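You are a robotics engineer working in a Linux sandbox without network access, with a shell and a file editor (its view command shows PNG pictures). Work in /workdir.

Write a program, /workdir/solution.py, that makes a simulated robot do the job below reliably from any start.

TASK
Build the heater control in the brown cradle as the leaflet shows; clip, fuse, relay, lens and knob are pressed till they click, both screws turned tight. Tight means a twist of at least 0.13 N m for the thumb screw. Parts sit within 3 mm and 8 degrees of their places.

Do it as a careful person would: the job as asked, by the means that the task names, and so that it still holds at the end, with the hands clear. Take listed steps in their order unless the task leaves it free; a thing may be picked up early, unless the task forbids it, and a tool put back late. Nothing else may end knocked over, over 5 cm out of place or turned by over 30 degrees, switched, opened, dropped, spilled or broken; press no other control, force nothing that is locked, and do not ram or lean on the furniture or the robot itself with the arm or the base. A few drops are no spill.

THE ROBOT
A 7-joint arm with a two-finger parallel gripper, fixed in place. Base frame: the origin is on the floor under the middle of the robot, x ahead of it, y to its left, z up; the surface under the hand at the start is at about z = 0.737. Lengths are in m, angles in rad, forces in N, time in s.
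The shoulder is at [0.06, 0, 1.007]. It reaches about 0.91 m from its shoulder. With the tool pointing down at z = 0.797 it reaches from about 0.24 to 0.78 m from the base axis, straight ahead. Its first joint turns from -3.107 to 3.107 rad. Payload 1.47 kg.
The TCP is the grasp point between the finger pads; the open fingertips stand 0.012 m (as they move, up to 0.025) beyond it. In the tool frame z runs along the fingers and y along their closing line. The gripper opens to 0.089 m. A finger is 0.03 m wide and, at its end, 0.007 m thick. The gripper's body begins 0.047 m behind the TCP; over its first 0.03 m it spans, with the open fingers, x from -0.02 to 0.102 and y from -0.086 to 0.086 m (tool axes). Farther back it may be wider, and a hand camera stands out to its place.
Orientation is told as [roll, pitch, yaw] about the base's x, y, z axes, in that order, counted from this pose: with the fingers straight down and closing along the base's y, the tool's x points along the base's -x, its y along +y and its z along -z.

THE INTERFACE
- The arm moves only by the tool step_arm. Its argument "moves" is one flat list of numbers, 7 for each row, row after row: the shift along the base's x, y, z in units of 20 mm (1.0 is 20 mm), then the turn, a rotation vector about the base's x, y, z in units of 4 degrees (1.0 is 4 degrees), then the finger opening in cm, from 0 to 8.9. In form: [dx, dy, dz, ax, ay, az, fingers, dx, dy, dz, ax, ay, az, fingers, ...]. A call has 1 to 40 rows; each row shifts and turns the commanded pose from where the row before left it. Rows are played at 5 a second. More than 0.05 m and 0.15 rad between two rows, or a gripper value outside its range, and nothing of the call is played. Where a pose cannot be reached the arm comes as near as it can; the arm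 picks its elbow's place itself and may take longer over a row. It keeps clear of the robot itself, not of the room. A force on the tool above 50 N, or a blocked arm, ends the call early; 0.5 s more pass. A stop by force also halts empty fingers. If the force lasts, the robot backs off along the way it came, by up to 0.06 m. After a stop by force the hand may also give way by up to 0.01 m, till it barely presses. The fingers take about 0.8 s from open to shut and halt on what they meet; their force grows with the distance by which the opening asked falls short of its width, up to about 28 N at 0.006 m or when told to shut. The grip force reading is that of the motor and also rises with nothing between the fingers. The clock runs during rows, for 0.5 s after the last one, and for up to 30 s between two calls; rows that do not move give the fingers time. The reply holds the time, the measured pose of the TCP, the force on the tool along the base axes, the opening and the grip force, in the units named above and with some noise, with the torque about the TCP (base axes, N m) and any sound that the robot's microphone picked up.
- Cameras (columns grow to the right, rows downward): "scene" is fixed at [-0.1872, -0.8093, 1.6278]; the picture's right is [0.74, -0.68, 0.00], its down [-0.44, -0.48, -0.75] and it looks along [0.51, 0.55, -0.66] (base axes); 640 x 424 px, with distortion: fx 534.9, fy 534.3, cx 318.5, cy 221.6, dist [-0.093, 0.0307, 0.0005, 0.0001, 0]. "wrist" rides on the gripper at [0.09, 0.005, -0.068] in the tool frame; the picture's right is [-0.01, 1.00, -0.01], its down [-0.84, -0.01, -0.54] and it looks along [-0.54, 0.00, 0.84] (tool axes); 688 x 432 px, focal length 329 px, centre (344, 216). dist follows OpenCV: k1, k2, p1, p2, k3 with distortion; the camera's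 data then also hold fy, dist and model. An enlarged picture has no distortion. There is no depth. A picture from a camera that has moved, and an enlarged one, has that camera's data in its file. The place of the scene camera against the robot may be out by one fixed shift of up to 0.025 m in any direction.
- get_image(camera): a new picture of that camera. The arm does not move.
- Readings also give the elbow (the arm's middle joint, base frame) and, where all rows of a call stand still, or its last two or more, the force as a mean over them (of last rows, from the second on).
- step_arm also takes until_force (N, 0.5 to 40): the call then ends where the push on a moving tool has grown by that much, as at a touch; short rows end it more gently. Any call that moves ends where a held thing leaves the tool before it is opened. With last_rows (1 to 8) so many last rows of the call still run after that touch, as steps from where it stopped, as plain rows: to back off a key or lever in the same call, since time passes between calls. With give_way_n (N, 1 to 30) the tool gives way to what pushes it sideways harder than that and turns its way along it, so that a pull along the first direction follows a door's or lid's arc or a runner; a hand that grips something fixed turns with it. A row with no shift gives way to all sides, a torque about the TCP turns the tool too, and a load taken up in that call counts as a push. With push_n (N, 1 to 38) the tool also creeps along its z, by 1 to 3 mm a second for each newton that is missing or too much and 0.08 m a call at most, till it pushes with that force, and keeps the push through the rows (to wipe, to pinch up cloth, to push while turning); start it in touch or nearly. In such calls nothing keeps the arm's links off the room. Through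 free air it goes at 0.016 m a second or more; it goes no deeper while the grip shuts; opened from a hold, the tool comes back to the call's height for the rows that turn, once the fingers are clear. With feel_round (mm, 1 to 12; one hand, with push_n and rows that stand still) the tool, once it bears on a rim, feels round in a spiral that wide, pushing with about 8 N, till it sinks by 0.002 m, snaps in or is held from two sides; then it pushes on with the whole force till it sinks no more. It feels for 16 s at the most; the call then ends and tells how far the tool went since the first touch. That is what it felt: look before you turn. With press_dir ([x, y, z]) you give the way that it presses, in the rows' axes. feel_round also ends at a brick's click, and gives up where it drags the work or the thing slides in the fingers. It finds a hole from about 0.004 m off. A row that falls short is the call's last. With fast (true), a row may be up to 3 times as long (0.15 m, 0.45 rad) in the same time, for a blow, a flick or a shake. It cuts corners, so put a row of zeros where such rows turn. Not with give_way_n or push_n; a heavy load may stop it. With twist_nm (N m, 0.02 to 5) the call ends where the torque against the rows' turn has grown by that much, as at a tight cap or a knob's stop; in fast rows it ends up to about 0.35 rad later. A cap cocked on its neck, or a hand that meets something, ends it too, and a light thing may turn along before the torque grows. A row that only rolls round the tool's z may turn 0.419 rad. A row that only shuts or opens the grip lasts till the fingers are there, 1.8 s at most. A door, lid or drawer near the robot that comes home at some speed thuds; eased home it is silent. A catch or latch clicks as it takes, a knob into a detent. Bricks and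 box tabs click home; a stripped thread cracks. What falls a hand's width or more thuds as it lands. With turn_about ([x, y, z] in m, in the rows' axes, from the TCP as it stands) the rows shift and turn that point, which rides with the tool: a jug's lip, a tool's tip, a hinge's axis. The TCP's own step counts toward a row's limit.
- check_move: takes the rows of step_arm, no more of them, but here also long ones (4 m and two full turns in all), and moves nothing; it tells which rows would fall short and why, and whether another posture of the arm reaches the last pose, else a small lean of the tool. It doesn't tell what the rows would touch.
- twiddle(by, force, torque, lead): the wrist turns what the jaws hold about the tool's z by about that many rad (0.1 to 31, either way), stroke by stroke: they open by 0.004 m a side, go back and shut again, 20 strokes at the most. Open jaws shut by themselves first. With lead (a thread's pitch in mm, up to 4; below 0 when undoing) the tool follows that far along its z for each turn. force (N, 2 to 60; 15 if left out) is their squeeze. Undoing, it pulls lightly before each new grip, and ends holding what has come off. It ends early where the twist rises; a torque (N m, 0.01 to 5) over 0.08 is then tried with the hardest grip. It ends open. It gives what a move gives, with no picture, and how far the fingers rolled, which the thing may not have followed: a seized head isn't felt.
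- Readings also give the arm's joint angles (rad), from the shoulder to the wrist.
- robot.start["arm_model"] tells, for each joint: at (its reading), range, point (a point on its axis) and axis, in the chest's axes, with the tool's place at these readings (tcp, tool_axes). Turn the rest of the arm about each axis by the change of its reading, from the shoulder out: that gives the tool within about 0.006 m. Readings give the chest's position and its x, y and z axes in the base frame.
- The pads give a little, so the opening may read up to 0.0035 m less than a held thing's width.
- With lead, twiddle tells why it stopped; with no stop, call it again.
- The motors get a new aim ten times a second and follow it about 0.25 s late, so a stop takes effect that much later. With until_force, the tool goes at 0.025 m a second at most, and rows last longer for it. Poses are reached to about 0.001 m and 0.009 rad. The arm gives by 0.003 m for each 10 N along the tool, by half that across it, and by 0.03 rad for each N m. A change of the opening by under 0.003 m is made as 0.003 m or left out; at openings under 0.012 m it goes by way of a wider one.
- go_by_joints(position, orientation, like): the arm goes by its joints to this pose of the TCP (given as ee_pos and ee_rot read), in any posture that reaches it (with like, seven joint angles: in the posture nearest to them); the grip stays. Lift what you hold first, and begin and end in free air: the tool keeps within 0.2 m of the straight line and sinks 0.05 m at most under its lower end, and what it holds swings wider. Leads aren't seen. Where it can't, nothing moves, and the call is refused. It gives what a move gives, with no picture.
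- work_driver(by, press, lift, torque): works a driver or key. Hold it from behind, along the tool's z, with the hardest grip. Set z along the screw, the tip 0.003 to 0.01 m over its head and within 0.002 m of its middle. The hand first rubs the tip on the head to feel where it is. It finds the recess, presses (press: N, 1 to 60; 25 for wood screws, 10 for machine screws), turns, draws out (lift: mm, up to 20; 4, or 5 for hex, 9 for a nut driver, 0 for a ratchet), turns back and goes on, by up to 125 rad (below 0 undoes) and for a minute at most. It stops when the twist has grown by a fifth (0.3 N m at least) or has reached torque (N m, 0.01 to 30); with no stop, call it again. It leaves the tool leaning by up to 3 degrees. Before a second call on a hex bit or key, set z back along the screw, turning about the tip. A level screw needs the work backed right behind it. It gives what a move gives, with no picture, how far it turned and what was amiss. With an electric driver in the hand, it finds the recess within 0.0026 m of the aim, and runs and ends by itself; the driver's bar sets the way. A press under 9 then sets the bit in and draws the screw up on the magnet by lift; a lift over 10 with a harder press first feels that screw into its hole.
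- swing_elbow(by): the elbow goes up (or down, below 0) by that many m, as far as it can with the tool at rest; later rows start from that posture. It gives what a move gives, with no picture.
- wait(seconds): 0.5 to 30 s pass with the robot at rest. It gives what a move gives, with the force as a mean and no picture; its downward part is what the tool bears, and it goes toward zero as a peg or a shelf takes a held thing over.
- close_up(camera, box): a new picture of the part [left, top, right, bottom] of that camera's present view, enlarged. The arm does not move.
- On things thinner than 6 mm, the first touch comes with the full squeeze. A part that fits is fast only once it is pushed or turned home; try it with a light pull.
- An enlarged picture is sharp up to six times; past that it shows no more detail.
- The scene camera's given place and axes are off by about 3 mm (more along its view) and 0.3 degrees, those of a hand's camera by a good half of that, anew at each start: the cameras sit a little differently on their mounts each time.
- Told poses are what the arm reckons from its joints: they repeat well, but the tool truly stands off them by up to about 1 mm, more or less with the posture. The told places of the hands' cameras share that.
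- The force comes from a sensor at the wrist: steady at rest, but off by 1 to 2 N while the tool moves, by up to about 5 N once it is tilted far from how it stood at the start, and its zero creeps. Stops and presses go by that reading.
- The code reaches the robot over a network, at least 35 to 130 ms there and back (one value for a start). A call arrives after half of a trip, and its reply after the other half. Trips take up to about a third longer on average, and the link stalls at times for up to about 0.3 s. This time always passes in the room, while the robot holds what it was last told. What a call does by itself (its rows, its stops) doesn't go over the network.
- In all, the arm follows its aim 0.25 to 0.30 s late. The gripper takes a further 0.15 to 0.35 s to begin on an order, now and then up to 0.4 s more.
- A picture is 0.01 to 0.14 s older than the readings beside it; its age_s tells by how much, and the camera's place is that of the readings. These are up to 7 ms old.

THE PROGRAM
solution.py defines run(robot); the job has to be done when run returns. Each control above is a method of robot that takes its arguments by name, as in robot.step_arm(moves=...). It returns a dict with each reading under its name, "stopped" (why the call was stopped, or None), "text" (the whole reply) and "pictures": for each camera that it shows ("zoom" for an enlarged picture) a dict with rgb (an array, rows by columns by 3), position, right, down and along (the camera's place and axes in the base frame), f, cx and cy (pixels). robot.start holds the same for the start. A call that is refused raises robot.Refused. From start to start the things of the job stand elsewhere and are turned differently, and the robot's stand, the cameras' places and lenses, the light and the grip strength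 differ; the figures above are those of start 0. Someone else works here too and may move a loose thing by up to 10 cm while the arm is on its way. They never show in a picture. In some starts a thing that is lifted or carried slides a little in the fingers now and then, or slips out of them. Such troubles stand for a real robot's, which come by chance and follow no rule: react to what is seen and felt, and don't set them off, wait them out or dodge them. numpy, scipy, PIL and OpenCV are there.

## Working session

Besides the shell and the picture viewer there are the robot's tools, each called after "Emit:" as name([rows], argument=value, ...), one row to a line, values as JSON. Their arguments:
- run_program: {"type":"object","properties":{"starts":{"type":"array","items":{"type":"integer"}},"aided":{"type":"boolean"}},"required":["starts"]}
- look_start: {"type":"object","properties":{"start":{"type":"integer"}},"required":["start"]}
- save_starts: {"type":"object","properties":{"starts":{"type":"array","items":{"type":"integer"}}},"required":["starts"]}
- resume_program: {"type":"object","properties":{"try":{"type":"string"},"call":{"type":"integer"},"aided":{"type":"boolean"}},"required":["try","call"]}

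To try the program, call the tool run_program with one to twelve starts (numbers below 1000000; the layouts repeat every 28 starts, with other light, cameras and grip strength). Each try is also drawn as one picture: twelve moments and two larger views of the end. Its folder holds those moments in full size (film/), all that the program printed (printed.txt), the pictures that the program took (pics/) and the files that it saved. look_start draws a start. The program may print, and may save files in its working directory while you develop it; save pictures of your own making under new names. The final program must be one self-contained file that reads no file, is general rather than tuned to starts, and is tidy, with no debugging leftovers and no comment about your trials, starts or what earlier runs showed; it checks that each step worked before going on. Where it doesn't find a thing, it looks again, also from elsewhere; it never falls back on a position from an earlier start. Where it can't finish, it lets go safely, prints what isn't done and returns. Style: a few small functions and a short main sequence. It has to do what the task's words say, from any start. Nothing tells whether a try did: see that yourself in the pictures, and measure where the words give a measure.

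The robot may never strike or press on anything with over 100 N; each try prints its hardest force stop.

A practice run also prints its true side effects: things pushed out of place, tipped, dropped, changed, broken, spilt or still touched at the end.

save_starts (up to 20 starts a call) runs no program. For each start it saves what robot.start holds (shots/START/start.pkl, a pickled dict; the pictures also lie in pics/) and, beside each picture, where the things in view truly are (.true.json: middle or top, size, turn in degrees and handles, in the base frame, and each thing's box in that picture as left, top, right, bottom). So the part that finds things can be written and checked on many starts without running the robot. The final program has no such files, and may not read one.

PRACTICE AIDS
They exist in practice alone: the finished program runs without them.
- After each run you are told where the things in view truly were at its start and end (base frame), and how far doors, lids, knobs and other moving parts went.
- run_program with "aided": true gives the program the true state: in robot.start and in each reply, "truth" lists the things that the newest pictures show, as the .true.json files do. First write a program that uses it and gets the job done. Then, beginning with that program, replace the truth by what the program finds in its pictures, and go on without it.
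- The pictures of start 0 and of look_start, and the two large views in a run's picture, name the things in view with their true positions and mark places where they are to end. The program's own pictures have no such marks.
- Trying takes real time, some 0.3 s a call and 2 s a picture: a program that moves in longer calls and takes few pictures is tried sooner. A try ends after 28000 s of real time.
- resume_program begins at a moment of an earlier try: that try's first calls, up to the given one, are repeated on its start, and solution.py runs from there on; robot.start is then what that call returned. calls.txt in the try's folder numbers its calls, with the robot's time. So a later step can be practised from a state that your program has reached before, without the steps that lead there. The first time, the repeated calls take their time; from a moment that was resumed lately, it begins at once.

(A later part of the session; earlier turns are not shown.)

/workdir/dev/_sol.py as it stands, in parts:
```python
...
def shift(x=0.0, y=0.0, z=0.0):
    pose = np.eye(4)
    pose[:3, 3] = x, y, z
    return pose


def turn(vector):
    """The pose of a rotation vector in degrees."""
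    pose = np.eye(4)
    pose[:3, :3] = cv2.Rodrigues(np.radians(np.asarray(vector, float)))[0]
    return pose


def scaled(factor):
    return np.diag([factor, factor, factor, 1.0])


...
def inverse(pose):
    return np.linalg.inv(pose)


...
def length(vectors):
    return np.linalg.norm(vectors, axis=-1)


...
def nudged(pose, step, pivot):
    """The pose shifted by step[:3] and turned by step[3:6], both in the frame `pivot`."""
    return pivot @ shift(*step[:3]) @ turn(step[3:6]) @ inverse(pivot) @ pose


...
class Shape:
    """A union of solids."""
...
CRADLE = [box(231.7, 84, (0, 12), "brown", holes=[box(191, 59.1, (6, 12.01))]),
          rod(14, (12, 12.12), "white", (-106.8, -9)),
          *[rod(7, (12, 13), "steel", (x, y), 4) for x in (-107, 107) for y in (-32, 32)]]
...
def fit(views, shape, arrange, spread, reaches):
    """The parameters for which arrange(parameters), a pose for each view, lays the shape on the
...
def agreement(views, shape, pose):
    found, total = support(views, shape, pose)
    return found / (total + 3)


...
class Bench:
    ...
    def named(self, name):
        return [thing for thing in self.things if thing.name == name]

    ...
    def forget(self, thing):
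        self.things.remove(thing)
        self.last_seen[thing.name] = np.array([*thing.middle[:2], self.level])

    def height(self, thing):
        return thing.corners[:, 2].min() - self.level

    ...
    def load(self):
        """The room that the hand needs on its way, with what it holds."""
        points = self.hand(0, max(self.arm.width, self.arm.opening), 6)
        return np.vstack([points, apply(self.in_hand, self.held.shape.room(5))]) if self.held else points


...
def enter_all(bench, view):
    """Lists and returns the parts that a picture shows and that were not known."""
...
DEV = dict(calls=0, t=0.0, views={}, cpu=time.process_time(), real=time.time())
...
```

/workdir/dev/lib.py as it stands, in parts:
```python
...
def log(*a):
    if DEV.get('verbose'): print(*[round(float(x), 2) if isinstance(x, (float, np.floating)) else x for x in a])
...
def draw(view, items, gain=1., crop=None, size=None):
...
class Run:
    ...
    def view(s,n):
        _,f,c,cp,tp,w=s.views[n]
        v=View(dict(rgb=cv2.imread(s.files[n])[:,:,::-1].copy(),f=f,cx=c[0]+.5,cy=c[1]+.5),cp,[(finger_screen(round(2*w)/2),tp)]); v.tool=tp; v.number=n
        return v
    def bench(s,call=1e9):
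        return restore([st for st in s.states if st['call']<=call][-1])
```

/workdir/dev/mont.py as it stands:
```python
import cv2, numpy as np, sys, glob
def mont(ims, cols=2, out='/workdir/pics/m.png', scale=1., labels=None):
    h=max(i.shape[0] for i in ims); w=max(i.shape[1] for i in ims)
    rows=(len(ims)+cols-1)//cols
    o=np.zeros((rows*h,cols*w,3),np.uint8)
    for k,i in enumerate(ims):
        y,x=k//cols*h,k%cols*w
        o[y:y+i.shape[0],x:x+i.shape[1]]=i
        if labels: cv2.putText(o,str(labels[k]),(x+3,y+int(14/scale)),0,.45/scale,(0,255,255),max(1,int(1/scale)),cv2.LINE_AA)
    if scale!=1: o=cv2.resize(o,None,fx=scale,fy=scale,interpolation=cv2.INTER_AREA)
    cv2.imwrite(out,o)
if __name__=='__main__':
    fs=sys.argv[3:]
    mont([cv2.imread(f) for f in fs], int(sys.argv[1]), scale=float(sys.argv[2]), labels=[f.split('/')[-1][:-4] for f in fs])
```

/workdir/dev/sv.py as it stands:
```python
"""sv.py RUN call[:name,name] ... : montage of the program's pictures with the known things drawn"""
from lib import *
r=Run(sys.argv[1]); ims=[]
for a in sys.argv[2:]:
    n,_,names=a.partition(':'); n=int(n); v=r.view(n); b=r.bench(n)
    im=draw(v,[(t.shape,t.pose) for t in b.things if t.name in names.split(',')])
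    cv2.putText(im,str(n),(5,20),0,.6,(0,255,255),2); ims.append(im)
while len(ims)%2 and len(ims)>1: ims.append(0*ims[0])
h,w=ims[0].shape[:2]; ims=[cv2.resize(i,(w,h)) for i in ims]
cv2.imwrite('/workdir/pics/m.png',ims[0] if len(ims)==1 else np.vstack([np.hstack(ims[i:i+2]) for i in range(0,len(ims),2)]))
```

View /workdir/pics/m.png

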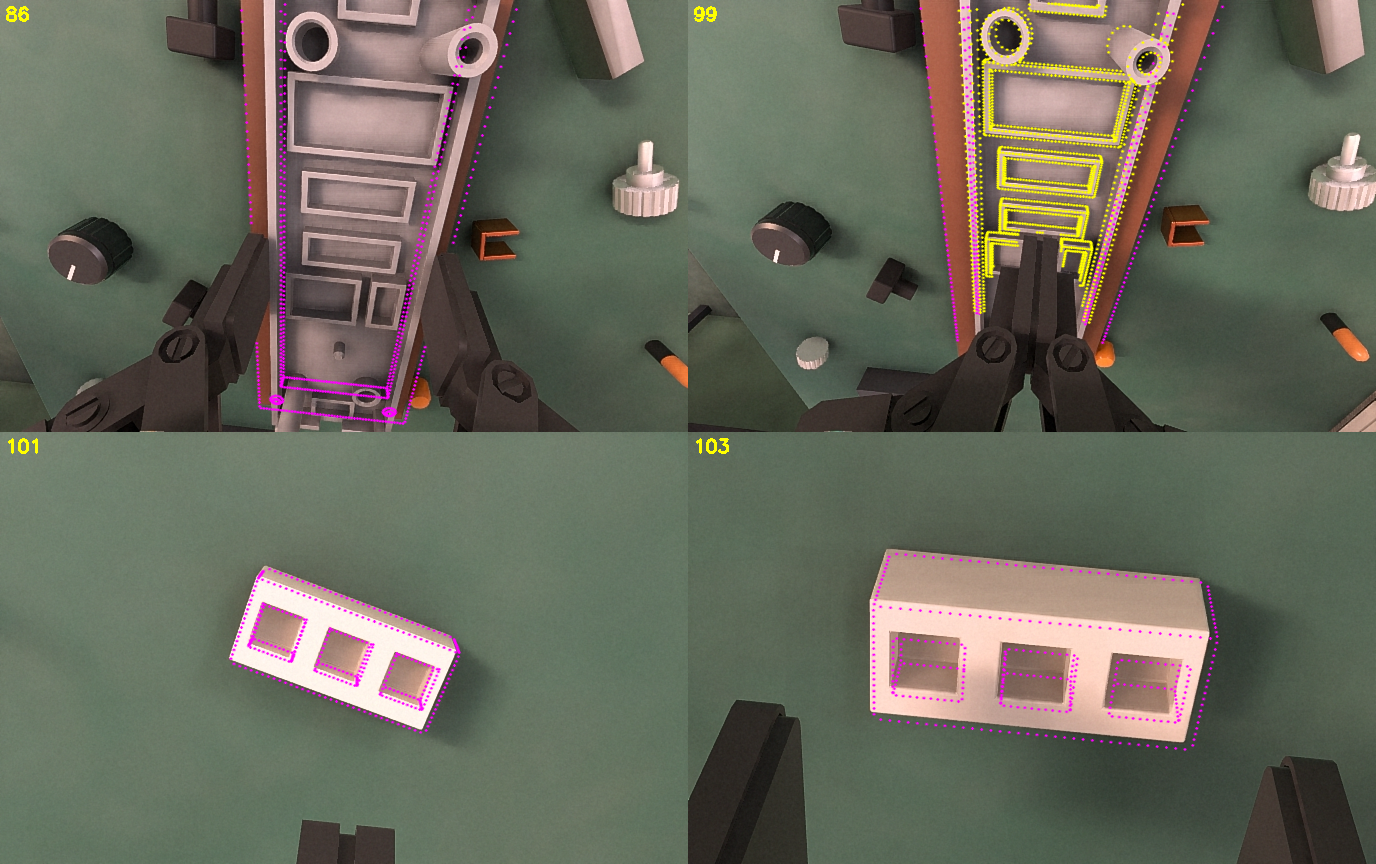

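```bash
cd /workdir/dev && cat lib.py; ls ../shots | tr '\n' ' '; python3 - <<'E'
from lib import *
import json,glob
for s in (1,4,5,6):
    r=Run(f'032_start{s}'); b=r.bench(60)
    t=[x for f in glob.glob(f'/workdir/shots/{s}/pics/*.true.json') for x in (lambda d: d if isinstance(d,list) else d.get('things',d))(json.load(open(f)))]
    print(s,b.frame[:3,3],b.scale,[ (x) for x in t if 'cradle' in str(x)][:1])
E
grep -h ' cal ' ../runs/03[012]*/log.txt | cut -c1-200
```

```text
import glob, sys, pickle, time
sys.path.insert(0,'/workdir/dev')
SRC=''.join(open(f).read() for f in sorted(glob.glob('/workdir/dev/src/*.py')))
open('/workdir/dev/_sol.py','w').write(SRC+open('/workdir/dev/hook.py').read()+'''
def log(*a):
    if DEV.get('verbose'): print(*[round(float(x), 2) if isinstance(x, (float, np.floating)) else x for x in a])
def save(*a): pass
''')
from _sol import *
import _sol
from mont import mont
np.set_printoptions(precision=2, suppress=True, linewidth=200)
def campose(pic):
    T=np.eye(4); R=np.c_[pic['right'],pic['down'],pic['along']]; u,_,v=np.linalg.svd(R); T[:3,:3]=u@v; T[:3,3]=np.array(pic['position'])*1000; return T
def draw(view, items, gain=1., crop=None, size=None):
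    im=np.clip(view.rgb[:,:,::-1]*gain,0,255).astype(np.uint8).copy(); allp=[]
    cs=[view.contour(s,T)[1] for s,T in items]
    o=np.zeros(2); k=1
    if crop and len(cs) and len(cs[0]):
        lo,hi=cs[0].min(0),cs[0].max(0); h=(hi-lo).max()/2*crop; o=(lo+hi)/2-h; k=size/(2*h)
        im=cv2.warpAffine(im,np.array([[k,0,-k*o[0]],[0,k,-k*o[1]]]),(size,size),flags=cv2.INTER_CUBIC)
    for px,col in zip(cs,itertools.cycle([(255,0,255),(0,255,255),(255,255,0),(0,0,255)])):
        for p in (px-o)*k: cv2.circle(im,tuple(np.int32(np.round(p*16))),12,col,-1,cv2.LINE_AA,4)
    return im

class Run:
    def __init__(s,name):
        s.dir=sorted(glob.glob(f'/workdir/runs/{name}'))[-1]
        s.views={v[0]:v for v in load_all(s.dir+'/views.pkl')}
        try: s.states=load_all(s.dir+'/states.pkl')
        except FileNotFoundError: s.states=[]
        files=[f for f in sorted(glob.glob(s.dir+'/pics/*.png'),key=lambda f:int(f.split('/')[-1].split('_')[0])) if '/000_' not in f]
        s.files=dict(zip(sorted(s.views),files[-len(s.views):] if len(files)>=len(s.views) else files))
    def view(s,n):
        _,f,c,cp,tp,w=s.views[n]
        v=View(dict(rgb=cv2.imread(s.files[n])[:,:,::-1].copy(),f=f,cx=c[0]+.5,cy=c[1]+.5),cp,[(finger_screen(round(2*w)/2),tp)]); v.tool=tp; v.number=n
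        return v
    def bench(s,call=1e9):
        return restore([st for st in s.states if st['call']<=call][-1])
0 1 10 11 118 12 13 2 28 29 3 30 31 32 33 34 35 36 37 38 39 4 40 41 5 56 57 59 6 62 7 8 9 90 1 [436.09 311.02 744.45] 1.075730488854914 []
4 [421.65 472.76 742.74] 0.9609718982530053 []
5 [535.61 -21.85 739.55] 1.073221816271644 []
6 [522.53 324.12 734.84] 0.9619035686509815 []
[28 t38 c1 r17] cal [ 0.75 -1.2  -3.37  0.04  0.02 -0.02  1.33 -0.91  0.67 -4.83 -0.08 -0.12  0.05] [0.7  0.79 0.76 0.79 0.77 0.72 0.77 0.79 0.88 0.87 0.83 0.74]
[32 t48 c1 r21] cal [ 0.29 -2.22  0.82  0.1  -0.17 -0.14  0.22 -0.96  1.59 -2.74 -0.01 -0.07  0.18] [0.71 0.76 0.74 0.75 0.76 0.71 0.71 0.85 0.82 0.87 0.8  0.81]
[28 t41 c1 r24] cal [-1.63  1.06  4.45  0.09 -0.16  0.08  1.2   0.53  0.18 -5.38 -0.01  0.09 -0.1 ] [0.73 0.8  0.73 0.75 0.75 0.7  0.79 0.76 0.81 0.75 0.8  0.8 ]
[32 t49 c1 r29] cal [-2.17 -0.76  2.74 -0.05 -0.06  0.1  -0.16 -1.27 -0.85 -2.98 -0.22 -0.02 -0.08] [0.71 0.81 0.68 0.76 0.8  0.72 0.82 0.81 0.8  0.84 0.79 0.82]
[28 t44 c1 r25] cal [ 0.23 -0.4  -0.45 -0.06 -0.11  0.05  1.12  0.43 -1.   -4.48 -0.16 -0.04  0.04] [0.66 0.8  0.77 0.77 0.71 0.72 0.67 0.82 0.85 0.83 0.53 0.71]
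[30 t44 c1 r26] cal [-0.79 -0.49 -5.16  0.02 -0.01  0.2   0.9  -0.93  0.13  0.89 -0.05 -0.03 -0.13] [0.67 0.8  0.7  0.82 0.76 0.78 0.88 0.87 0.86 0.9  0.84 0.88]
```

```bash
cd /workdir && ls shots/5 shots/5/pics; python3 - <<'E'
import json,glob,pickle,numpy as np
for s in (0,1,2,3,4,5,6):
    for f in sorted(glob.glob(f'/workdir/shots/{s}/**/*.true.json',recursive=True))[:1]:
        d=json.load(open(f))
        if s==0: print(str(d)[:600])
        L=d if isinstance(d,list) else [v for v in d.values() if isinstance(v,list)][0]
        print(s,[{k:v for k,v in x.items() if k!='box'} for x in L if any(n in str(x) for n in ('cradle','chassis'))])
E
```

```text
shots/5:
pics
start.pkl

shots/5/pics:
000_scene.json
000_scene.png
000_scene.true.json
000_wrist.json
000_wrist.png
000_wrist.true.json
{'time_s': 0.0, 'things': [{'name': 'grey chassis', 'centre': [0.594, 0.215, 0.755], 'size': [0.192, 0.059, 0.037], 'yaw': 2.0, 'tilt': 0, 'foot_top_z': [0.737, 0.774], 'box': [249, 147, 304, 185]}, {'name': 'ceramic terminal block', 'centre': [0.528, 0.296, 0.743], 'size': [0.018, 0.042, 0.013], 'yaw': 50.0, 'tilt': 0, 'foot_top_z': [0.737, 0.75], 'box': [239, 158, 254, 165]}, {'name': 'brass terminal', 'centre': [0.305, -0.435, 0.748], 'size': [0.008, 0.008, 0.021], 'yaw': -151.0, 'tilt': 0, 'foot_top_z': [0.737, 0.758], 'box': [376, 354, 382, 364]}, {'name': 'brass terminal', 'centre': [0.3
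0 [{'name': 'grey chassis', 'centre': [0.594, 0.215, 0.755], 'size': [0.192, 0.059, 0.037], 'yaw': 2.0, 'tilt': 0, 'foot_top_z': [0.737, 0.774]}]
1 [{'name': 'grey chassis', 'centre': [0.819, 0.216, 0.764], 'size': [0.204, 0.062, 0.039], 'yaw': -165.0, 'tilt': 0, 'foot_top_z': [0.744, 0.784]}]
2 [{'name': 'grey chassis', 'centre': [0.368, 0.628, 0.755], 'size': [0.194, 0.059, 0.037], 'yaw': -106.0, 'tilt': 0, 'foot_top_z': [0.736, 0.774]}]
3 [{'name': 'grey chassis', 'centre': [0.803, 0.348, 0.759], 'size': [0.187, 0.057, 0.036], 'yaw': 29.0, 'tilt': 0, 'foot_top_z': [0.741, 0.777]}]
4 [{'name': 'grey chassis', 'centre': [0.274, 0.715, 0.761], 'size': [0.182, 0.056, 0.035], 'yaw': 84.0, 'tilt': 0, 'foot_top_z': [0.743, 0.778]}]
5 [{'name': 'grey chassis', 'centre': [0.724, 0.323, 0.758], 'size': [0.203, 0.062, 0.039], 'yaw': -110.0, 'tilt': 0, 'foot_top_z': [0.739, 0.778]}]
6 [{'name': 'grey chassis', 'centre': [0.353, 0.637, 0.752], 'size': [0.182, 0.056, 0.035], 'yaw': -144.0, 'tilt': 0, 'foot_top_z': [0.735, 0.77]}]
```

```bash
cd /workdir/dev; ./tx 032_start5 103 107; python3 - <<'E'
from lib import *
r=Run('032_start5')
for c in (100,107,115,123):
    b=r.bench(c); t=b.named('block')[0]; print(c,t.pose[:3,3],b.level,b.height(t))
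E
grep -h -A1 -E 'take block' ../runs/0{28,29,30,31,32}*/log.txt | cut -c1-140; python3 - <<'E'
import json
d=json.load(open('/workdir/shots/5/pics/000_scene.true.json'))
for x in d['things']: print(x['name'],x.get('centre'),x.get('size'),x.get('foot_top_z'))
E
```

```text
=== 103 close_up {'camera': 'wrist' 'box': [249.98069809607057 151.4242697145016 459.9783702012287 283.28327312936835]} 0   3.28 times; it has an f cx and cy of its own 
=== 104  {} 2   time: 165.8 pos: [0.5666 0.2772 0.7835] rot: [0.0 -0.002 -1.656] F: [-0.4 0.0 0.2] w: 0.0536 ff: 0.1 q: [0.22 0.618 0.319 1.772 -0.26 0.794 -0.815] 
=== 105  {'until_force': 4} 3   time: 167.0 pos: [0.5651 0.2771 0.7732] rot: [0.0 -0.002 -1.656] F: [-0.4 0.2 0.2] w: 0.0536 ff: 0.0 q: [0.223 0.634 0.316 1.778 -0.267 0.773 -0.81] 
=== 106  {} 2   time: 168.8 pos: [0.566 0.2784 0.7755] rot: [0.003 0.002 -1.656] F: [-1.0 0.4 3.3] mean force: [-0.87 0.25 2.3] w: 0.0 ff: 21.6 q: [0.223 0.632 0.318 1.777 -0.267 0.773 -0.81] 
=== 107  {} 2   time: 170.6 pos: [0.566 0.2778 0.7736] rot: [0.0 -0.005 -1.656] F: [-0.2 -0.1 0.0] mean force: [-0.26 0.13 1.59] w: 0.0528 ff: 0.1 q: [0.227 0.637 0.314 1.77 -0.271 0.78 -0.808] 

100 [566.8  282.42 739.55] 739.5478874857723 0.0
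107 [566.25 283.57 739.54] 739.5478874857723 -0.007533951622690438
115 [561.31 283.93 739.54] 739.5478874857723 -0.010562681908822924
123 [543.62 284.96 739.55] 739.5478874857723 -0.009818259584449152
[94 t151 c30 r120]  take block 94 [0.8  0.83] foot 0.02 [ 0. -0.  1.]
[97 t155 c30 r123]  shut 42.1 42.25 [-0.07  0.21  0.37] [ 0.01 -0.03 -0.08] [-0.2  0.3  0.3]
--
[100 t161 c34 r131]  take block 100 [0.87 0.6 ] foot 0.01 [0. 0. 1.]
[103 t165 c34 r133]  shut 42.9 43.03 [-0.56 -0.04 -0.29] [ 0.35  0.19 -0.13] [-0.2  0.6  0.1]
--
[102 t163 c34 r104]  take block 102 0.94 foot -0.02 [0. 0. 1.] [ 0.12  0.07 -0.  ]
[105 t167 c34 r106]  shut 42.2 42.46 [-0.62 -0.11  0.19] [ 0.1 -0.6  0.1]
--
[117 t184 c37 r117]  take block 117 0.93 foot 0.01 [-0. -0.  1.] [-0.22  0.23 -0.  ]
[120 t188 c37 r119]  shut 42.2 42.46 [-0.35 -0.03  0.08] [ 0.2 -0.6  0.2]
--
[129 t213 c37 r126]  take block 129 0.93 foot 0.0 [-0. -0.  1.] [ 0.15  0.02 -0.  ]
[132 t218 c37 r128]  shut 41.1 41.43 [ 0.32  0.16 -0.13] [ 0.5  0.4 -0.3]
--
[110 t169 c30 r131]  take block 110 0.89 foot -0.0 [0. 0. 1.] [ 0.47 -0.04  0.  ]
[113 t173 c30 r134]  shut 45.2 45.18 [-0.3   0.38  0.22] [ 0.  -0.3  0.3]
--
[150 t228 c47 r183]  take block 150 0.92 foot -0.01 [0. 0. 1.] [-0.23 -0.11 -0.  ]
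[153 t232 c47 r185]  shut 40.5 40.36 [-0.58  0.28 -0.28] [-0.4  0.   0.1]
--
[103 t165 c34 r133]  take block 103 0.71 foot -0.01 [-0.  0.  1.] [ 0.11  0.82 -0.  ]
[106 t169 c34 r135]  shut 0.0 45.08 [-0.83 -0.23  1.64] [-1.   0.4  3.3]
--
[111 t177 c35 r142]  take block 111 0.69 foot -0.01 [-0.  0.  1.] [-0.1   1.46 -0.  ]
[114 t181 c35 r144]  shut 0.0 45.08 [-0.35  0.17  1.44] [-0.6  0.   3.3]
--
[119 t190 c37 r151]  take block 119 0.65 foot -0.01 [-0.  0.  1.] [ 0.1   1.42 -0.  ]
[122 t194 c37 r153]  shut 0.0 45.08 [-0.8   0.31  1.64] [-1.   0.9  2.7]
--
[127 t202 c39 r159]  take block 127 0.62 foot -0.01 [-0. -0.  1.] [-0.04  1.64 -0.  ]
[130 t206 c39 r162]  shut 0.0 45.08 [-0.96  0.07  1.44] [-1.1  0.2  3.7]
--
[135 t213 c41 r168]  take block 135 0.62 foot -0.01 [-0. -0.  1.] [-0.3   1.75 -0.  ]
[138 t218 c41 r170]  shut 0.0 45.08 [-0.08  0.2   1.54] [-0.5 -0.1  3. ]
--
[143 t226 c42 r176]  take block 143 0.63 foot -0.01 [-0. -0.  1.] [-0.57  1.57 -0.  ]
[146 t230 c42 r179]  shut 0.0 45.08 [ 0.04 -0.7   1.74] [ 0.  -0.1  3. ]
--
[103 t161 c27 r124]  take block 103 0.95 foot -0.01 [0. 0. 1.] [ 0.22 -0.13  0.  ]
[106 t165 c27 r125]  shut 40.5 40.4 [ 0.39 -0.28 -0.4 ] [ 0.2 -0.1 -0.2]
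grey chassis [0.724, 0.323, 0.758] [0.203, 0.062, 0.039] [0.739, 0.778]
ceramic terminal block [0.566, 0.283, 0.746] [0.019, 0.045, 0.014] [0.739, 0.753]
brass terminal [0.355, -0.285, 0.75] [0.009, 0.009, 0.022] [0.739, 0.761]
brass terminal [0.335, -0.031, 0.75] [0.009, 0.009, 0.022] [0.739, 0.761]
brass terminal [0.557, -0.318, 0.75] [0.009, 0.009, 0.022] [0.739, 0.761]
bimetal cut-out [0.608, 0.07, 0.748] [0.01, 0.032, 0.019] [0.739, 0.758]
yellow capacitor [0.621, 0.184, 0.749] [0.019, 0.009, 0.02] [0.739, 0.759]
cord grommet [0.457, -0.077, 0.748] [0.022, 0.017, 0.019] [0.739, 0.758]
cord grommet [0.473, 0.059, 0.748] [0.022, 0.017, 0.019] [0.739, 0.758]
white cam spindle [0.442, 0.287, 0.767] [0.028, 0.028, 0.056] [0.739, 0.795]
green reset plunger [0.484, -0.267, 0.77] [0.009, 0.009, 0.045] [0.747, 0.792]
cream cover [0.698, -0.394, 0.753] [0.203, 0.062, 0.029] [0.739, 0.768]
copper saddle clip [0.601, -0.016, 0.745] [0.014, 0.013, 0.016] [0.739, 0.752]
red fuse carrier [0.403, 0.184, 0.744] [0.011, 0.034, 0.022] [0.739, 0.749]
blue relay [0.411, 0.231, 0.748] [0.019, 0.026, 0.026] [0.739, 0.758]
thumb screw [0.38, -0.172, 0.748] [0.019, 0.019, 0.028] [0.739, 0.758]grep: ../runs/029*/log.txt: No such file or directory
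```

```bash
cd /workdir/dev && cat > t4.py <<'E'
from lib import *
def recal(name,levels):
    r=Run(name); b=r.bench(60) if name[:3]!='xx' else None
    cal=[int(l.split()[0][1:]) for l in open(r.dir+'/log.txt') if ' cal ' in l][0]
    ns=[n for n in sorted(r.views) if n<=cal][-12:]
    views=[r.view(n) for n in ns]; shape=Shape(CRADLE)
    for dl in levels:
        rough=shift(z=dl or 0)@b.frame@scaled(b.scale)
        cradle=lambda v: nudged(rough,v,shift(*rough[:3,3]))@scaled(1+v[6]/100)
        corr=lambda v: shift(*v[7:10])@turn(v[10:])
        arrange=lambda v:[w.pose@inverse(w.pose@corr(v))@cradle(v) for w in views]
        v=fit(views,shape,arrange,(10,10,10 if dl is None else .002,.1,.1,5,4,2,2,3,.1,.1,.1),(6,4,3,2,1.5,1,.6,.4,.3))
        q=np.array([agreement([w],shape,p) for w,p in zip(views,arrange(v))])
        print(name,dl,'lvl %.2f scale %.4f'%(cradle(v)[2,3],length(cradle(v)[:3,0])),v[3:5],v[7:],'tool',b.arm.lens.pose[:3,:3]@v[7:10],q.mean().round(3))
recal('032_start5',[None,0,-1,-2.2,-3])
recal('032_start1',[None,1,-1,-2])
recal('032_start4',[None,1,-1,-2])
E
python3 t4.py; grep -h -E ' touch | there (chassis|cover)|take (chassis|cover)' ../runs/032_start1/log.txt | cut -c1-140
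```

```text
032_start5 None lvl 739.54 scale 1.0732 [-0.06 -0.11] [ 0.44 -1.   -4.48 -0.16 -0.04  0.04] tool [ 3.43  0.42 -3.05] 0.737
032_start5 0 lvl 739.55 scale 1.0732 [-0.06 -0.11] [ 0.44 -1.01 -4.49 -0.17 -0.04  0.04] tool [ 3.44  0.42 -3.05] 0.737
032_start5 -1 lvl 738.55 scale 1.0721 [-0.09 -0.11] [ 0.71 -1.92 -3.47 -0.27 -0.1   0.02] tool [ 3.62  0.58 -1.68] 0.735
032_start5 -2.2 lvl 737.35 scale 1.0730 [-0.12 -0.09] [ 0.4  -3.01 -2.89 -0.43 -0.01  0.1 ] tool [ 4.15  0.16 -0.6 ] 0.67
032_start5 -3 lvl 736.55 scale 1.0752 [-0.11 -0.02] [ 0.46 -3.58 -2.72 -0.49 -0.03  0.1 ] tool [ 4.52  0.15 -0.13] 0.613
032_start1 None lvl 744.45 scale 1.0757 [ 0.09 -0.16] [ 0.53  0.18 -5.38 -0.01  0.09 -0.1 ] tool [ 3.02  0.32 -4.48] 0.764
032_start1 1 lvl 745.45 scale 1.0772 [ 0.16 -0.18] [ 0.73  1.5  -6.67  0.24  0.03 -0.13] tool [ 2.71  0.49 -6.3 ] 0.74
032_start1 -1 lvl 743.45 scale 1.0750 [ 0.02 -0.01] [ 0.36 -1.32 -4.3  -0.32  0.12 -0.09] tool [ 3.6   0.17 -2.72] 0.75
032_start1 -2 lvl 742.45 scale 1.0755 [ 0.01 -0.05] [ 0.45 -1.84 -3.55 -0.38  0.09 -0.14] tool [ 3.59  0.29 -1.81] 0.68
032_start4 None lvl 742.74 scale 0.9610 [-0.05 -0.06] [-1.27 -0.85 -2.98 -0.22 -0.02 -0.08] tool [ 2.24 -1.3  -2.12] 0.78
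032_start4 1 lvl 743.74 scale 0.9605 [-0.14 -0.05] [-0.96 -0.31 -3.63 -0.16 -0.07 -0.04] tool [ 2.06 -1.05 -2.97] 0.744
032_start4 -1 lvl 741.74 scale 0.9611 [-0.08 -0.01] [-1.43 -1.46 -2.02 -0.29 -0.   -0.06] tool [ 2.33 -1.38 -0.98] 0.743
032_start4 -2 lvl 740.74 scale 0.9615 [-0.02 -0.07] [-1.54 -2.09 -1.15 -0.37 -0.    0.  ] tool [ 2.46 -1.41  0.08] 0.67
[90 t139 c27 r110]  take chassis 90 0.75 foot -0.32 [-0. -0.  1.] [-0.75 -0.48  0.01]
[106 t161 c28 r126]  there chassis 106 0.75 0.97
[255 t386 c41 r286]  touch [0.39 0.54 1.39]
[320 t494 c46 r358]  touch [ 0.44 -0.13  1.07]
[372 t577 c50 r417]  touch [0.5  0.28 1.13]
[399 t618 c52 r448]  touch [0.18 0.06 2.54]
[429 t662 c54 r482]  touch [0.26 0.32 1.87]
[495 t758 c62 r561]  take cover 495 0.59 foot -0.03 [-0. -0.  1.] [ 0.99 -0.28  0.  ]
[577 t899 c65 r705]  take cover 577 0.56 foot -0.44 [0. 0. 1.] [0.49 0.45 0.01]
[657 t1037 c67 r855]  take cover 657 0.58 foot -0.37 [0. 0. 1.] [0.27 0.17 0.01]
[740 t1180 c70 r1021]  take cover 740 0.61 foot -0.08 [-0.  0.  1.] [-7.04 -0.4   0.  ]
[756 t1212 c70 r1050]  there cover 756 0.83 0.99
```

```bash
cd /workdir/dev && ./lg 032_start1 480 'SAVE|identify|settle' | grep -v 'down [2-9]\|down 1[0-2]' | head -90
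```

```text
480 shut 7.6 7.85 [-.33 .26 -.52] [.1 -.1 .]
481 hold lamp 481 .61 [-.3 .26 -.] [. -.03 .] 7.6
484 hold lamp 484 .57 [-. -.49 1.5] [-.01 -.82 .] 7.6
485 host chassis 485 .73 [-.57 .24 .04] [.03 -.02 -.19]
488 down 0 [.53 .16 -1.53] [1. -1.7 1.4]
491 there lamp 491 .74 .96
491 seat lamp [-.32 -.26 .04] .28
493 grip cover merit .87 w 62.4 mid [-. -. 21.5] | f/l [-64. .] lift .0 gap 8 tw -50 | f/l [-47. .] lift .0 gap 8 tw -93
495 take cover 495 .59 foot -.03 [-. -. 1.] [.99 -.28 .]
498 shut 62.4 62.39 [-.2 -.31 .03] [.2 -.3 -.1]
499 hold cover 499 .6 [.28 .25 -.] [.03 -. .25] 62.4
502 host chassis 502 .59 [-.66 .4 -.] [.01 .02 -.27]
504 hold cover 504 .71 [.01 -.12 -.6] [.03 .23 -.07] 62.4
506 down 0 [.24 .89 20.47] [. -.2 -.8]
508 down 1 [.4 .53 19.97] [.1 .1 -.7]
518 host chassis 518 .58 [-.55 .7 .] [.01 .01 -.28]
520 hold cover 520 .68 [. -.1 -.7] [-.02 -1.57 -.18] 62.4
522 down 0 [-.22 .56 19.97] [.4 . -.6]
538 host chassis 538 .57 [-.5 1.03 .] [.01 .03 .]
540 hold cover 540 .68 [-. .17 -.3] [-.07 -2.26 .12] 62.4
545 down 0 [1.08 .85 20.3] [.1 .1 .5]
547 down 1 [.49 1.4 20.1] [-.3 .1 .3]
569 TROUBLE the cover does not go in
571 put [-.17 -.27 4.56] [. -.1 .3]
575 grip cover merit .92 w 62.4 mid [. . 21.5] | f/l [. -.] lift .0 gap 8 tw -108 | f/l [-47. -.] lift .0 gap 8 tw -93
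577 take cover 577 .56 foot -.44 [. . 1.] [.49 .45 .01]
580 shut 62.4 62.39 [.05 .44 -.08] [.2 .1 .4]
581 hold cover 581 .61 [-.14 .68 -.] [-.07 -.26 .15] 62.4
584 host chassis 584 .58 [-.05 .91 .] [.01 .01 .24]
586 hold cover 586 .7 [. -.75 -.53] [-.02 .44 -.14] 62.4
588 down 0 [-.01 1.28 20.91] [.2 -.4 .9]
590 down 1 [.31 1.36 20.21] [.2 -.2 .8]
600 host chassis 600 .59 [-.25 .88 -.] [.01 .02 .13]
602 hold cover 602 .72 [.01 .09 -.09] [-.1 -1.59 .08] 62.4
604 down 0 [-.1 .94 20.8] [.1 -.3 1.]
620 host chassis 620 .57 [-.05 .83 -.] [.01 .04 .13]
622 hold cover 622 .7 [-. .34 -.55] [.06 -2.45 .04] 62.4
625 down 0 [.53 .81 20.38] [-.3 .3 .8]
627 down 1 [.68 .89 20.18] [. .2 .6]
649 TROUBLE the cover does not go in
651 put [-.5 -.25 4.54] [-.1 . .6]
655 grip cover merit .92 w 62.4 mid [-. . 21.5] | f/l [. .] lift .0 gap 8 tw -108 | f/l [-47. -.] lift .0 gap 8 tw -93
657 take cover 657 .58 foot -.37 [. . 1.] [.27 .17 .01]
660 shut 62.4 62.39 [-.07 .2 -.38] [. -.3 .4]
661 hold cover 661 .63 [-.18 .45 -.] [-.04 -.12 .06] 62.4
664 host chassis 664 .6 [.34 1.21 -.] [.01 .01 .03]
666 hold cover 666 .67 [. -.01 4.89] [.03 .45 -.13] 62.4
670 down 0 [.56 1.07 20.59] [-.1 .2 1.2]
672 down 1 [.4 .78 20.49] [-.2 . 1.1]
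682 host chassis 682 .59 [.26 .98 .] [.02 . .09]
684 hold cover 684 .73 [-. -.22 -.34] [. -2.7 .16] 62.4
686 down 0 [-.03 1.8 20.03] [.1 .4 -.9]
702 host chassis 702 .57 [.58 .94 .] [.01 -.01 -.05]
704 hold cover 704 .65 [. .14 -1.13] [-.04 -4.02 .07] 62.4
708 down 0 [.36 .86 21.07] [. . -.3]
710 down 1 [.53 .46 20.56] [-.3 .4 .7]
732 TROUBLE the cover does not go in
734 put [.01 -.34 7.73] [-.1 . -.3]
738 grip cover merit .83 w 62.4 mid [. -. 21.5] | f/l [. .] lift .0 gap 8 tw -109 | f/l [-227. -.] lift .0 gap 8 tw 87
740 take cover 740 .61 foot -.08 [-. . 1.] [-7.04 -.4 .]
743 shut 62.4 62.39 [.36 -.14 .13] [.1 . .1]
744 hold cover 744 .74 [-. .36 -.] [-.11 -.2 -.02] 62.4
747 host chassis 747 .62 [.38 1.02 .] [.01 .01 -.01]
749 hold cover 749 .77 [. -.31 -.25] [-.06 .36 -.22] 62.4
753 down 0 [.32 -.2 .26] [-3.3 -2.7 5.1]
756 there cover 756 .83 .99
756 seat cover [.85 -.63 .75] .24
758 aside screw merit .31 w 19.4 mid [17.3 -. 23.3] | f/l [-174. .] lift 5.2 gap 3 tw 13 | f/l [-240. -.] lift .0 gap 8 tw 88
760 take screw 760 .76 foot .0 [1. -. -.] [-.12 -.08 .]
764 shut 19.2 19.36 [-.11 -.49 -.04] [.2 -.2 .3]
765 hold screw 765 .74 [-.51 -.16 -.] [. .04 .05] 19.2
768 put [-.65 -.01 -.03] [.2 .2 .7]
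772 aside screw merit .43 w 19.4 mid [-8.6 . 25.8] | f/l [-60. -20.] lift 4.7 gap 8 tw -52 | f/l [-87. 70.] lift .0 gap 8 tw -140
774 take screw 774 .82 foot .0 [1. . .] [.24 -.32 .]
777 shut 18.8 19.36 [.16 .33 .09] [-.1 . .5]
778 hold screw 778 .64 [.37 -.12 .] [-. -.02 -.01] 18.8
781 hold screw 781 .15 [. . -.26] [. -.55 -.] 17.2
781 TROUBLE the screw has slipped
782 TROUBLE the arm stopped on its way (stopped in row 3: the held thing left the tool; the commanded pose is now the measured one)
784 grip screw merit .95 w 19.4 mid [-. . 28.6] | f/l [-27. -.] lift .0 gap 8 tw -150 | f/l [13. .] lift .0 gap 8 tw -144
786 take screw 786 .83 foot 8.62 [. -. 1.] [-.65 -. .]
789 shut 19.2 19.36 [-.78 -.38 -.18] [. .2 .5]
790 hold screw 790 .71 [.47 .16 .] [. -.02 .] 19.2
793 hold screw 793 .48 [-. -.21 -.02] [-.02 .35 .] 19.2
794 host cover 794 .81 [1.28 1.4 .13] [.03 .09 -.05]
798 down 0 [-.81 -.4 7.83] [-.7 .4 -2.5]
800 down 1 [-1.15 .62 6.93] [-1.6 1.2 .]
810 hold screw 810 .66 [-. .24 .7] [. 2.03 -.01] 19.2
811 host cover 811 .83 [.73 -.13 .11] [.02 .07 -.28]
813 down 0 [-.69 .09 6.65] [-.6 . 1.2]
```

```bash
cd /workdir/dev; grep -h -E ' cal ' ../runs/02[0-9]*/log.txt | cut -c1-220 | tail -12; grep -n -A22 'def calibrate' ../runs/028_start2/solution.py; grep -n -B2 -A14 'def finger_views\|def finger_shape\|def fingers' ../runs/028_start2/solution.py; python3 sv.py 032_start1 493:cover 495 794:cover 811
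```

```text
[22 t32 c1 r19] cal [ 0.7  -1.43 -4.38 -0.02 -0.13 -0.04  1.41 -0.6   1.2  -4.28  0.21 -0.19  0.03] [0.8  0.78 0.77 0.76 0.88 0.82 0.75 0.64 0.68]
[22 t32 c1 r20] cal [ 0.04  0.77 -5.8  -0.12 -0.1  -0.07  0.65  1.27 -0.    0.1   0.2  -0.3   0.13] [0.82 0.77 0.79 0.83 0.91 0.87 0.78 0.69 0.73]
[22 t32 c1 r20] cal [ 0.25  0.9  -5.36 -0.01 -0.06 -0.07  0.5   1.47  0.52  0.1   0.28 -0.37  0.1 ] [0.81 0.78 0.78 0.84 0.91 0.86 0.77 0.68 0.72]
[24 t41 c2 r24] cal [-1.81  1.3  -5.1   0.06 -0.11  0.24  1.62 -1.67 -0.01 -3.37  0.22  0.11 -0.12] [0.78 0.79 0.76 0.85 0.87 0.84 0.82 0.73 0.82]
917:def calibrate(arm, rough):
918-    """Measures the cradle, the kit's scale and the camera's true place on the hand; None if they don't fit."""
919-    views = []
920-    for end, twists in ((-70, (60, 180, 300)), (70, (300, 180, 60))):
921-        point = apply(rough, (end, 0, 12))
922-        for twist in twists:
923-            goal = shift(*(point + 120 * Z)) @ hand_turn(heading(point - arm.shoulder) + twist)
924-            above = shift(z=arm.aim[2, 3] - goal[2, 3]) @ goal
925-            arm.follow([*arm.sweep(arm.aim, above), *between(above, goal), goal])
926-            views.append(arm.view(point, 60))
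927-    shapes, hands = [Shape(CRADLE)] * len(views), []
928-    for opening in (12, 40, 70):
929-        arm.set_fingers(opening)
930-        views.append(arm.view(apply(arm.pose, 12 * Z), 24 + opening / 5))
931-        views[-1].screens = []
932-        shapes.append(finger_shape(arm.width))
933-        hands.append(arm.pose)
934-
935-    def cradle(values):
936-        return nudged(rough, values, shift(*rough[:3, 3])) @ scaled(1 + values[6] / 100)
937-
938-    def correction(values):
939-        return shift(*values[7:10]) @ turn(values[10:])
527-
528-@functools.lru_cache(maxsize=32)
529:def finger_shape(opening):
530-    solids = []
531-    for side in (-1, 1):
532-        for inner, thickness, half, tip in ((0, 2, 14.7, fingertip(opening) - 1), (2, 5, 15.75, fingertip(opening))):
533-            y = side * (opening / 2 + inner + thickness / 2)
534-            corner = rod(7.2, (-thickness / 2, thickness / 2), "black")
535-            solids += [box(2 * half, thickness, (tip - 41, tip - 3.6), "black", (0, y)),
536-                       box(2 * half - 7.2, thickness, (tip - 41, tip), "black", (0, y)),
537-                       *[corner.moved(shift(x * (half - 3.6), y, tip - 3.6) @ turn(90 * X)) for x in (-1, 1)]]
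538-        solids.append(box(14.7, 7, (tip - 41, tip - 11), "black", (0, side * (opening / 2 + 10.5))))
539-    return Shape(solids)
540-
541-
542-@functools.lru_cache(maxsize=32)
543-def finger_screen(opening):
```

View /workdir/pics/m.png

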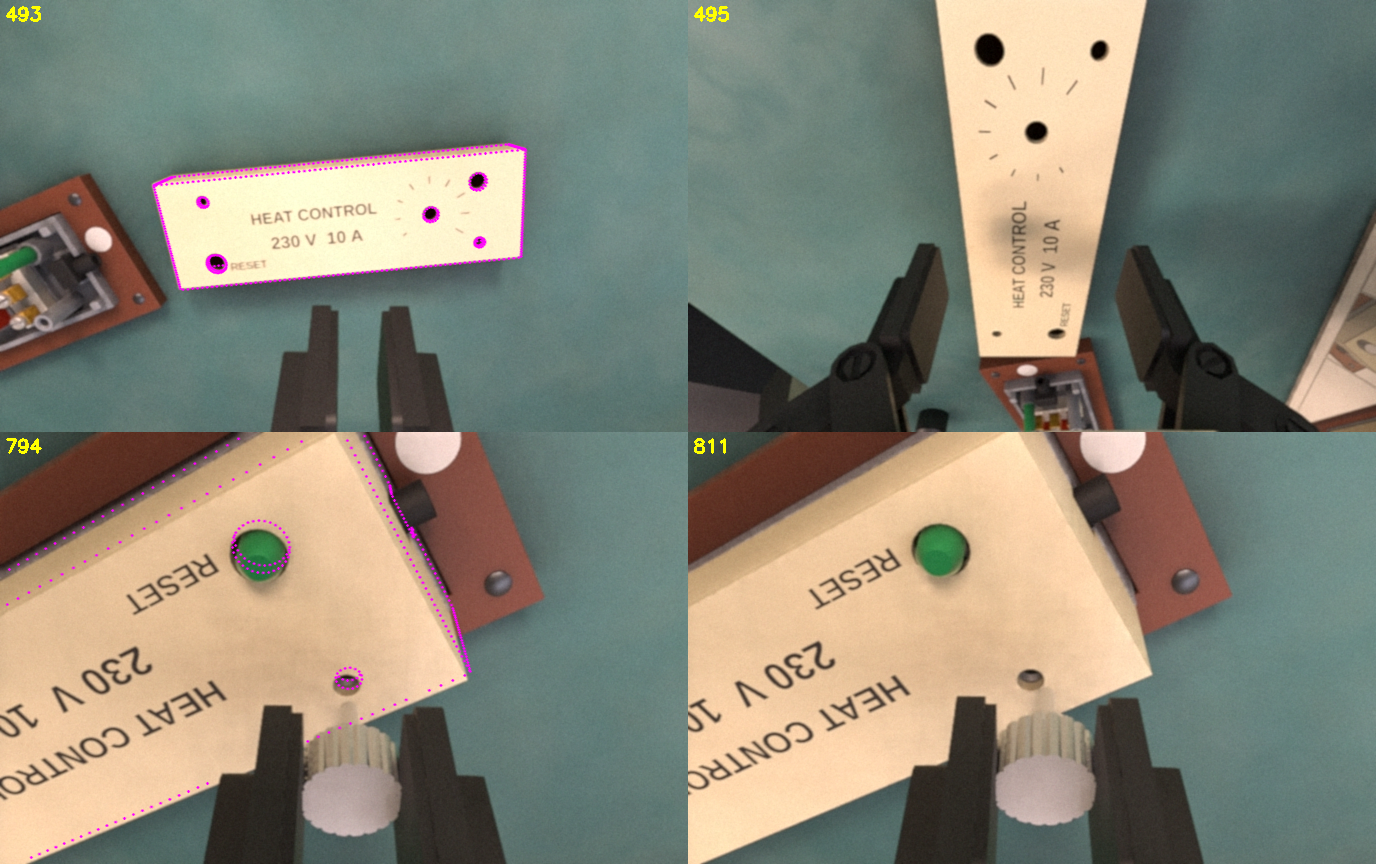

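```bash
cd /workdir/dev && grep -h 'identify.*cover' ../runs/032_start1/log.txt | cut -c1-200; ./lg 032_start1 794 'SAVE|identify|settle' | grep down | awk '{printf "%s %s %s %s | ", $3,$4,$5,$6}'; echo; grep -h -B1 -E 'SAVE in screw' ../runs/0{28,31,32}*/log.txt | grep down; grep -h -E ' down ' ../runs/032_start1/log.txt | head -22 | cut -c1-90
```

```text
[34 t54 c3 r33] identify 34 8589 cover [0. 0. 1.] 0 [0.72 0.86 0.89 0.89] cover [-0. -0.  1.] 0 [0.69 0.8  0.89 0.9 ]
[493 t752 c62 r558] identify 493 17309 cover [ 0. -0.  1.] 1 [0.78 0.76 0.96 1.  ] cover [ 0. -0.  1.] 1 [0.77 0.72 0.96 1.  ]
[575 t896 c65 r704] identify 575 16235 cover [-0.  0.  1.] 1 [0.74 0.7  0.96 1.  ] cover [ 0. -0.  1.] 1 [0.73 0.63 0.96 1.  ]
[655 t1034 c67 r853] identify 655 16267 cover [-0. -0.  1.] 1 [0.72 0.68 0.96 0.99] cover [0. 0. 1.] 1 [0.72 0.61 0.95 1.  ]
[738 t1177 c69 r1019] identify 738 16243 cover [0. 0. 1.] 1 [0.59 0.54 0.89 0.98] cover [-0.  0.  1.] 1 [0.54 0.49 0.86 0.95]
0 [-.81 -.4 7.83] | 1 [-1.15 .62 6.93] | 2 [-1.31 -.46 6.53] | 3 [-1.18 .32 6.73] | 4 [-.94 -.99 6.73] | 5 [-.98 .06 6.73] | 0 [-.69 .09 6.65] | 6 [-1.43 1.08 6.75] | 7 [-.43 -.38 6.85] | 8 [-.52 2.43 7.16] | 9 [-.98 .14 6.55] | 10 [-.6 -.19 6.75] | 11 [-.21 2.96 6.76] | 12 [-.33 .32 6.66] | 0 [-.34 .7 6.91] | 1 [-.01 .75 7.31] | 2 [.39 .15 7.31] | 3 [.04 1.64 7.41] | 4 [-.2 -.31 7.31] | 5 [.6 .42 7.71] | 6 [-1.31 .84 7.41] | 7 [.11 -.05 7.72] | 8 [.59 1.59 7.81] | 9 [-1.04 .33 7.41] | 10 [.36 -.31 7.51] | 11 [-.78 1.73 7.11] | 12 [-.64 -.91 7.81] | 
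[596 t901 c81 r714]  down 0 [ 1.33 -0.53  4.32] [ 0.  -0.3  0.2]
[651 t1112 c88 r964]  down 0 [ 0.4  -0.69  4.47] [-0.1  1.  -0.4]
[622 t1044 c201 r763]  down 0 [-0.61 -1.46  5.27] [-1.4  0.8  1.8]
[665 t1225 c205 r947]  down 1 [ 0.4  -1.83  5.36] [-3.1 -0.5  3. ]
[605 t934 c117 r728]  down 0 [-0.42  0.14  6.15] [-1.1 -0.4  0.5]
[645 t1167 c121 r1010]  down 0 [ 0.36 -0.07  5.98] [-0.7 -0.6  0.7]
[623 t947 c79 r714]  down 2 [-0.08  0.02  6.19] [-1.1  0.3  0.3]
[103 t158 c28 r124]  down 0 [0.18 0.28 0.04] [-0.7 -0.2  1.1]
[121 t183 c30 r144]  down 0 [0.05 0.65 0.1 ] [-0.7 -1.   3. ]
[140 t211 c32 r163]  down 0 [0.16 0.13 5.9 ] [ 0.2 -0.1  0. ]
[142 t214 c32 r165]  down 1 [-0.13  0.4   5.6 ] [-0.3  0.  -0.2]
[144 t217 c32 r167]  down 2 [ 0.5  -0.52 -0.13] [-0.6 -0.3  2.1]
[162 t244 c33 r186]  down 0 [-0.25  0.41  0.36] [-0.9  0.7  3.5]
[179 t269 c35 r204]  down 0 [-0.28  0.46 -0.44] [-0.8 -0.8  2.8]
[200 t301 c36 r227]  down 0 [ 0.04 -0.18 -0.1 ] [-0.5 -0.8  2.4]
[246 t372 c41 r278]  down 0 [0.11 0.28 1.28] [-2.1 -3.   6.1]
[277 t417 c43 r310]  down 0 [-0.03  0.66 -0.16] [-0.6 -0.9  2.5]
[312 t481 c46 r352]  down 0 [0.05 0.28 1.36] [-1.8 -1.7  6.5]
[364 t564 c50 r410]  down 0 [-0.02  0.94  0.85] [-1.5 -1.6  6. ]
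[393 t608 c52 r442]  down 0 [-0.12  0.55  2.76] [-2.1 -2.6  8. ]
[420 t648 c54 r475]  down 0 [0.24 0.8  2.05] [-1.3 -1.4  7.1]
[451 t691 c57 r507]  down 0 [ 0.01  0.38 12.32] [-0.7 -0.6  0.5]
[453 t695 c57 r512]  down 1 [ 0.3  -0.26  0.21] [-0.4 -2.7  2.6]
[470 t721 c59 r532]  down 0 [ 0.07 -0.21 -0.04] [-0.1 -0.4  2.6]
[488 t745 c61 r551]  down 0 [ 0.53  0.16 -1.53] [ 1.  -1.7  1.4]
[506 t778 c63 r577]  down 0 [ 0.24  0.89 20.47] [ 0.  -0.2 -0.8]
[508 t781 c63 r582]  down 1 [ 0.4   0.53 19.97] [ 0.1  0.1 -0.7]
[510 t785 c63 r586]  down 2 [ 1.02  0.1  19.87] [0.1 0.1 0.8]
[512 t788 c63 r590]  down 3 [ 0.65  1.74 18.87] [ 0.  -0.4  0.3]
```

```bash
cd /workdir/dev && cat > t4.py <<'E'
from lib import *
DEV['verbose']=1
r=Run('032_start1'); ims=[]
for n in (493,575,738):
    b=r.bench(n-1); v=r.view(n); b.held=None; b.forget(b.named('cover')[0])
    t=[t for t in enter_all(b,v) if t.name=='cover'][0]
    ims.append(draw(v,[(t.shape,t.pose)]))
ims.append(draw(r.view(502),[]))
cv2.imwrite('/workdir/pics/m.png',np.vstack([np.hstack(ims[:2]),np.hstack(ims[2:])]))
E
python3 t4.py
```

```text
identify 493 17309 cover [ 0. -0.  1.] 1 [0.78 0.76 0.96 1.  ] cover [ 0. -0.  1.] 1 [0.77 0.72 0.96 1.  ]
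identify 493 22
identify 575 16235 cover [-0.  0.  1.] 1 [0.74 0.7  0.96 1.  ] cover [ 0. -0.  1.] 1 [0.73 0.63 0.96 1.  ]
identify 738 16243 cover [0. 0. 1.] 1 [0.59 0.54 0.89 0.98] cover [-0.  0.  1.] 1 [0.54 0.49 0.86 0.95]
```

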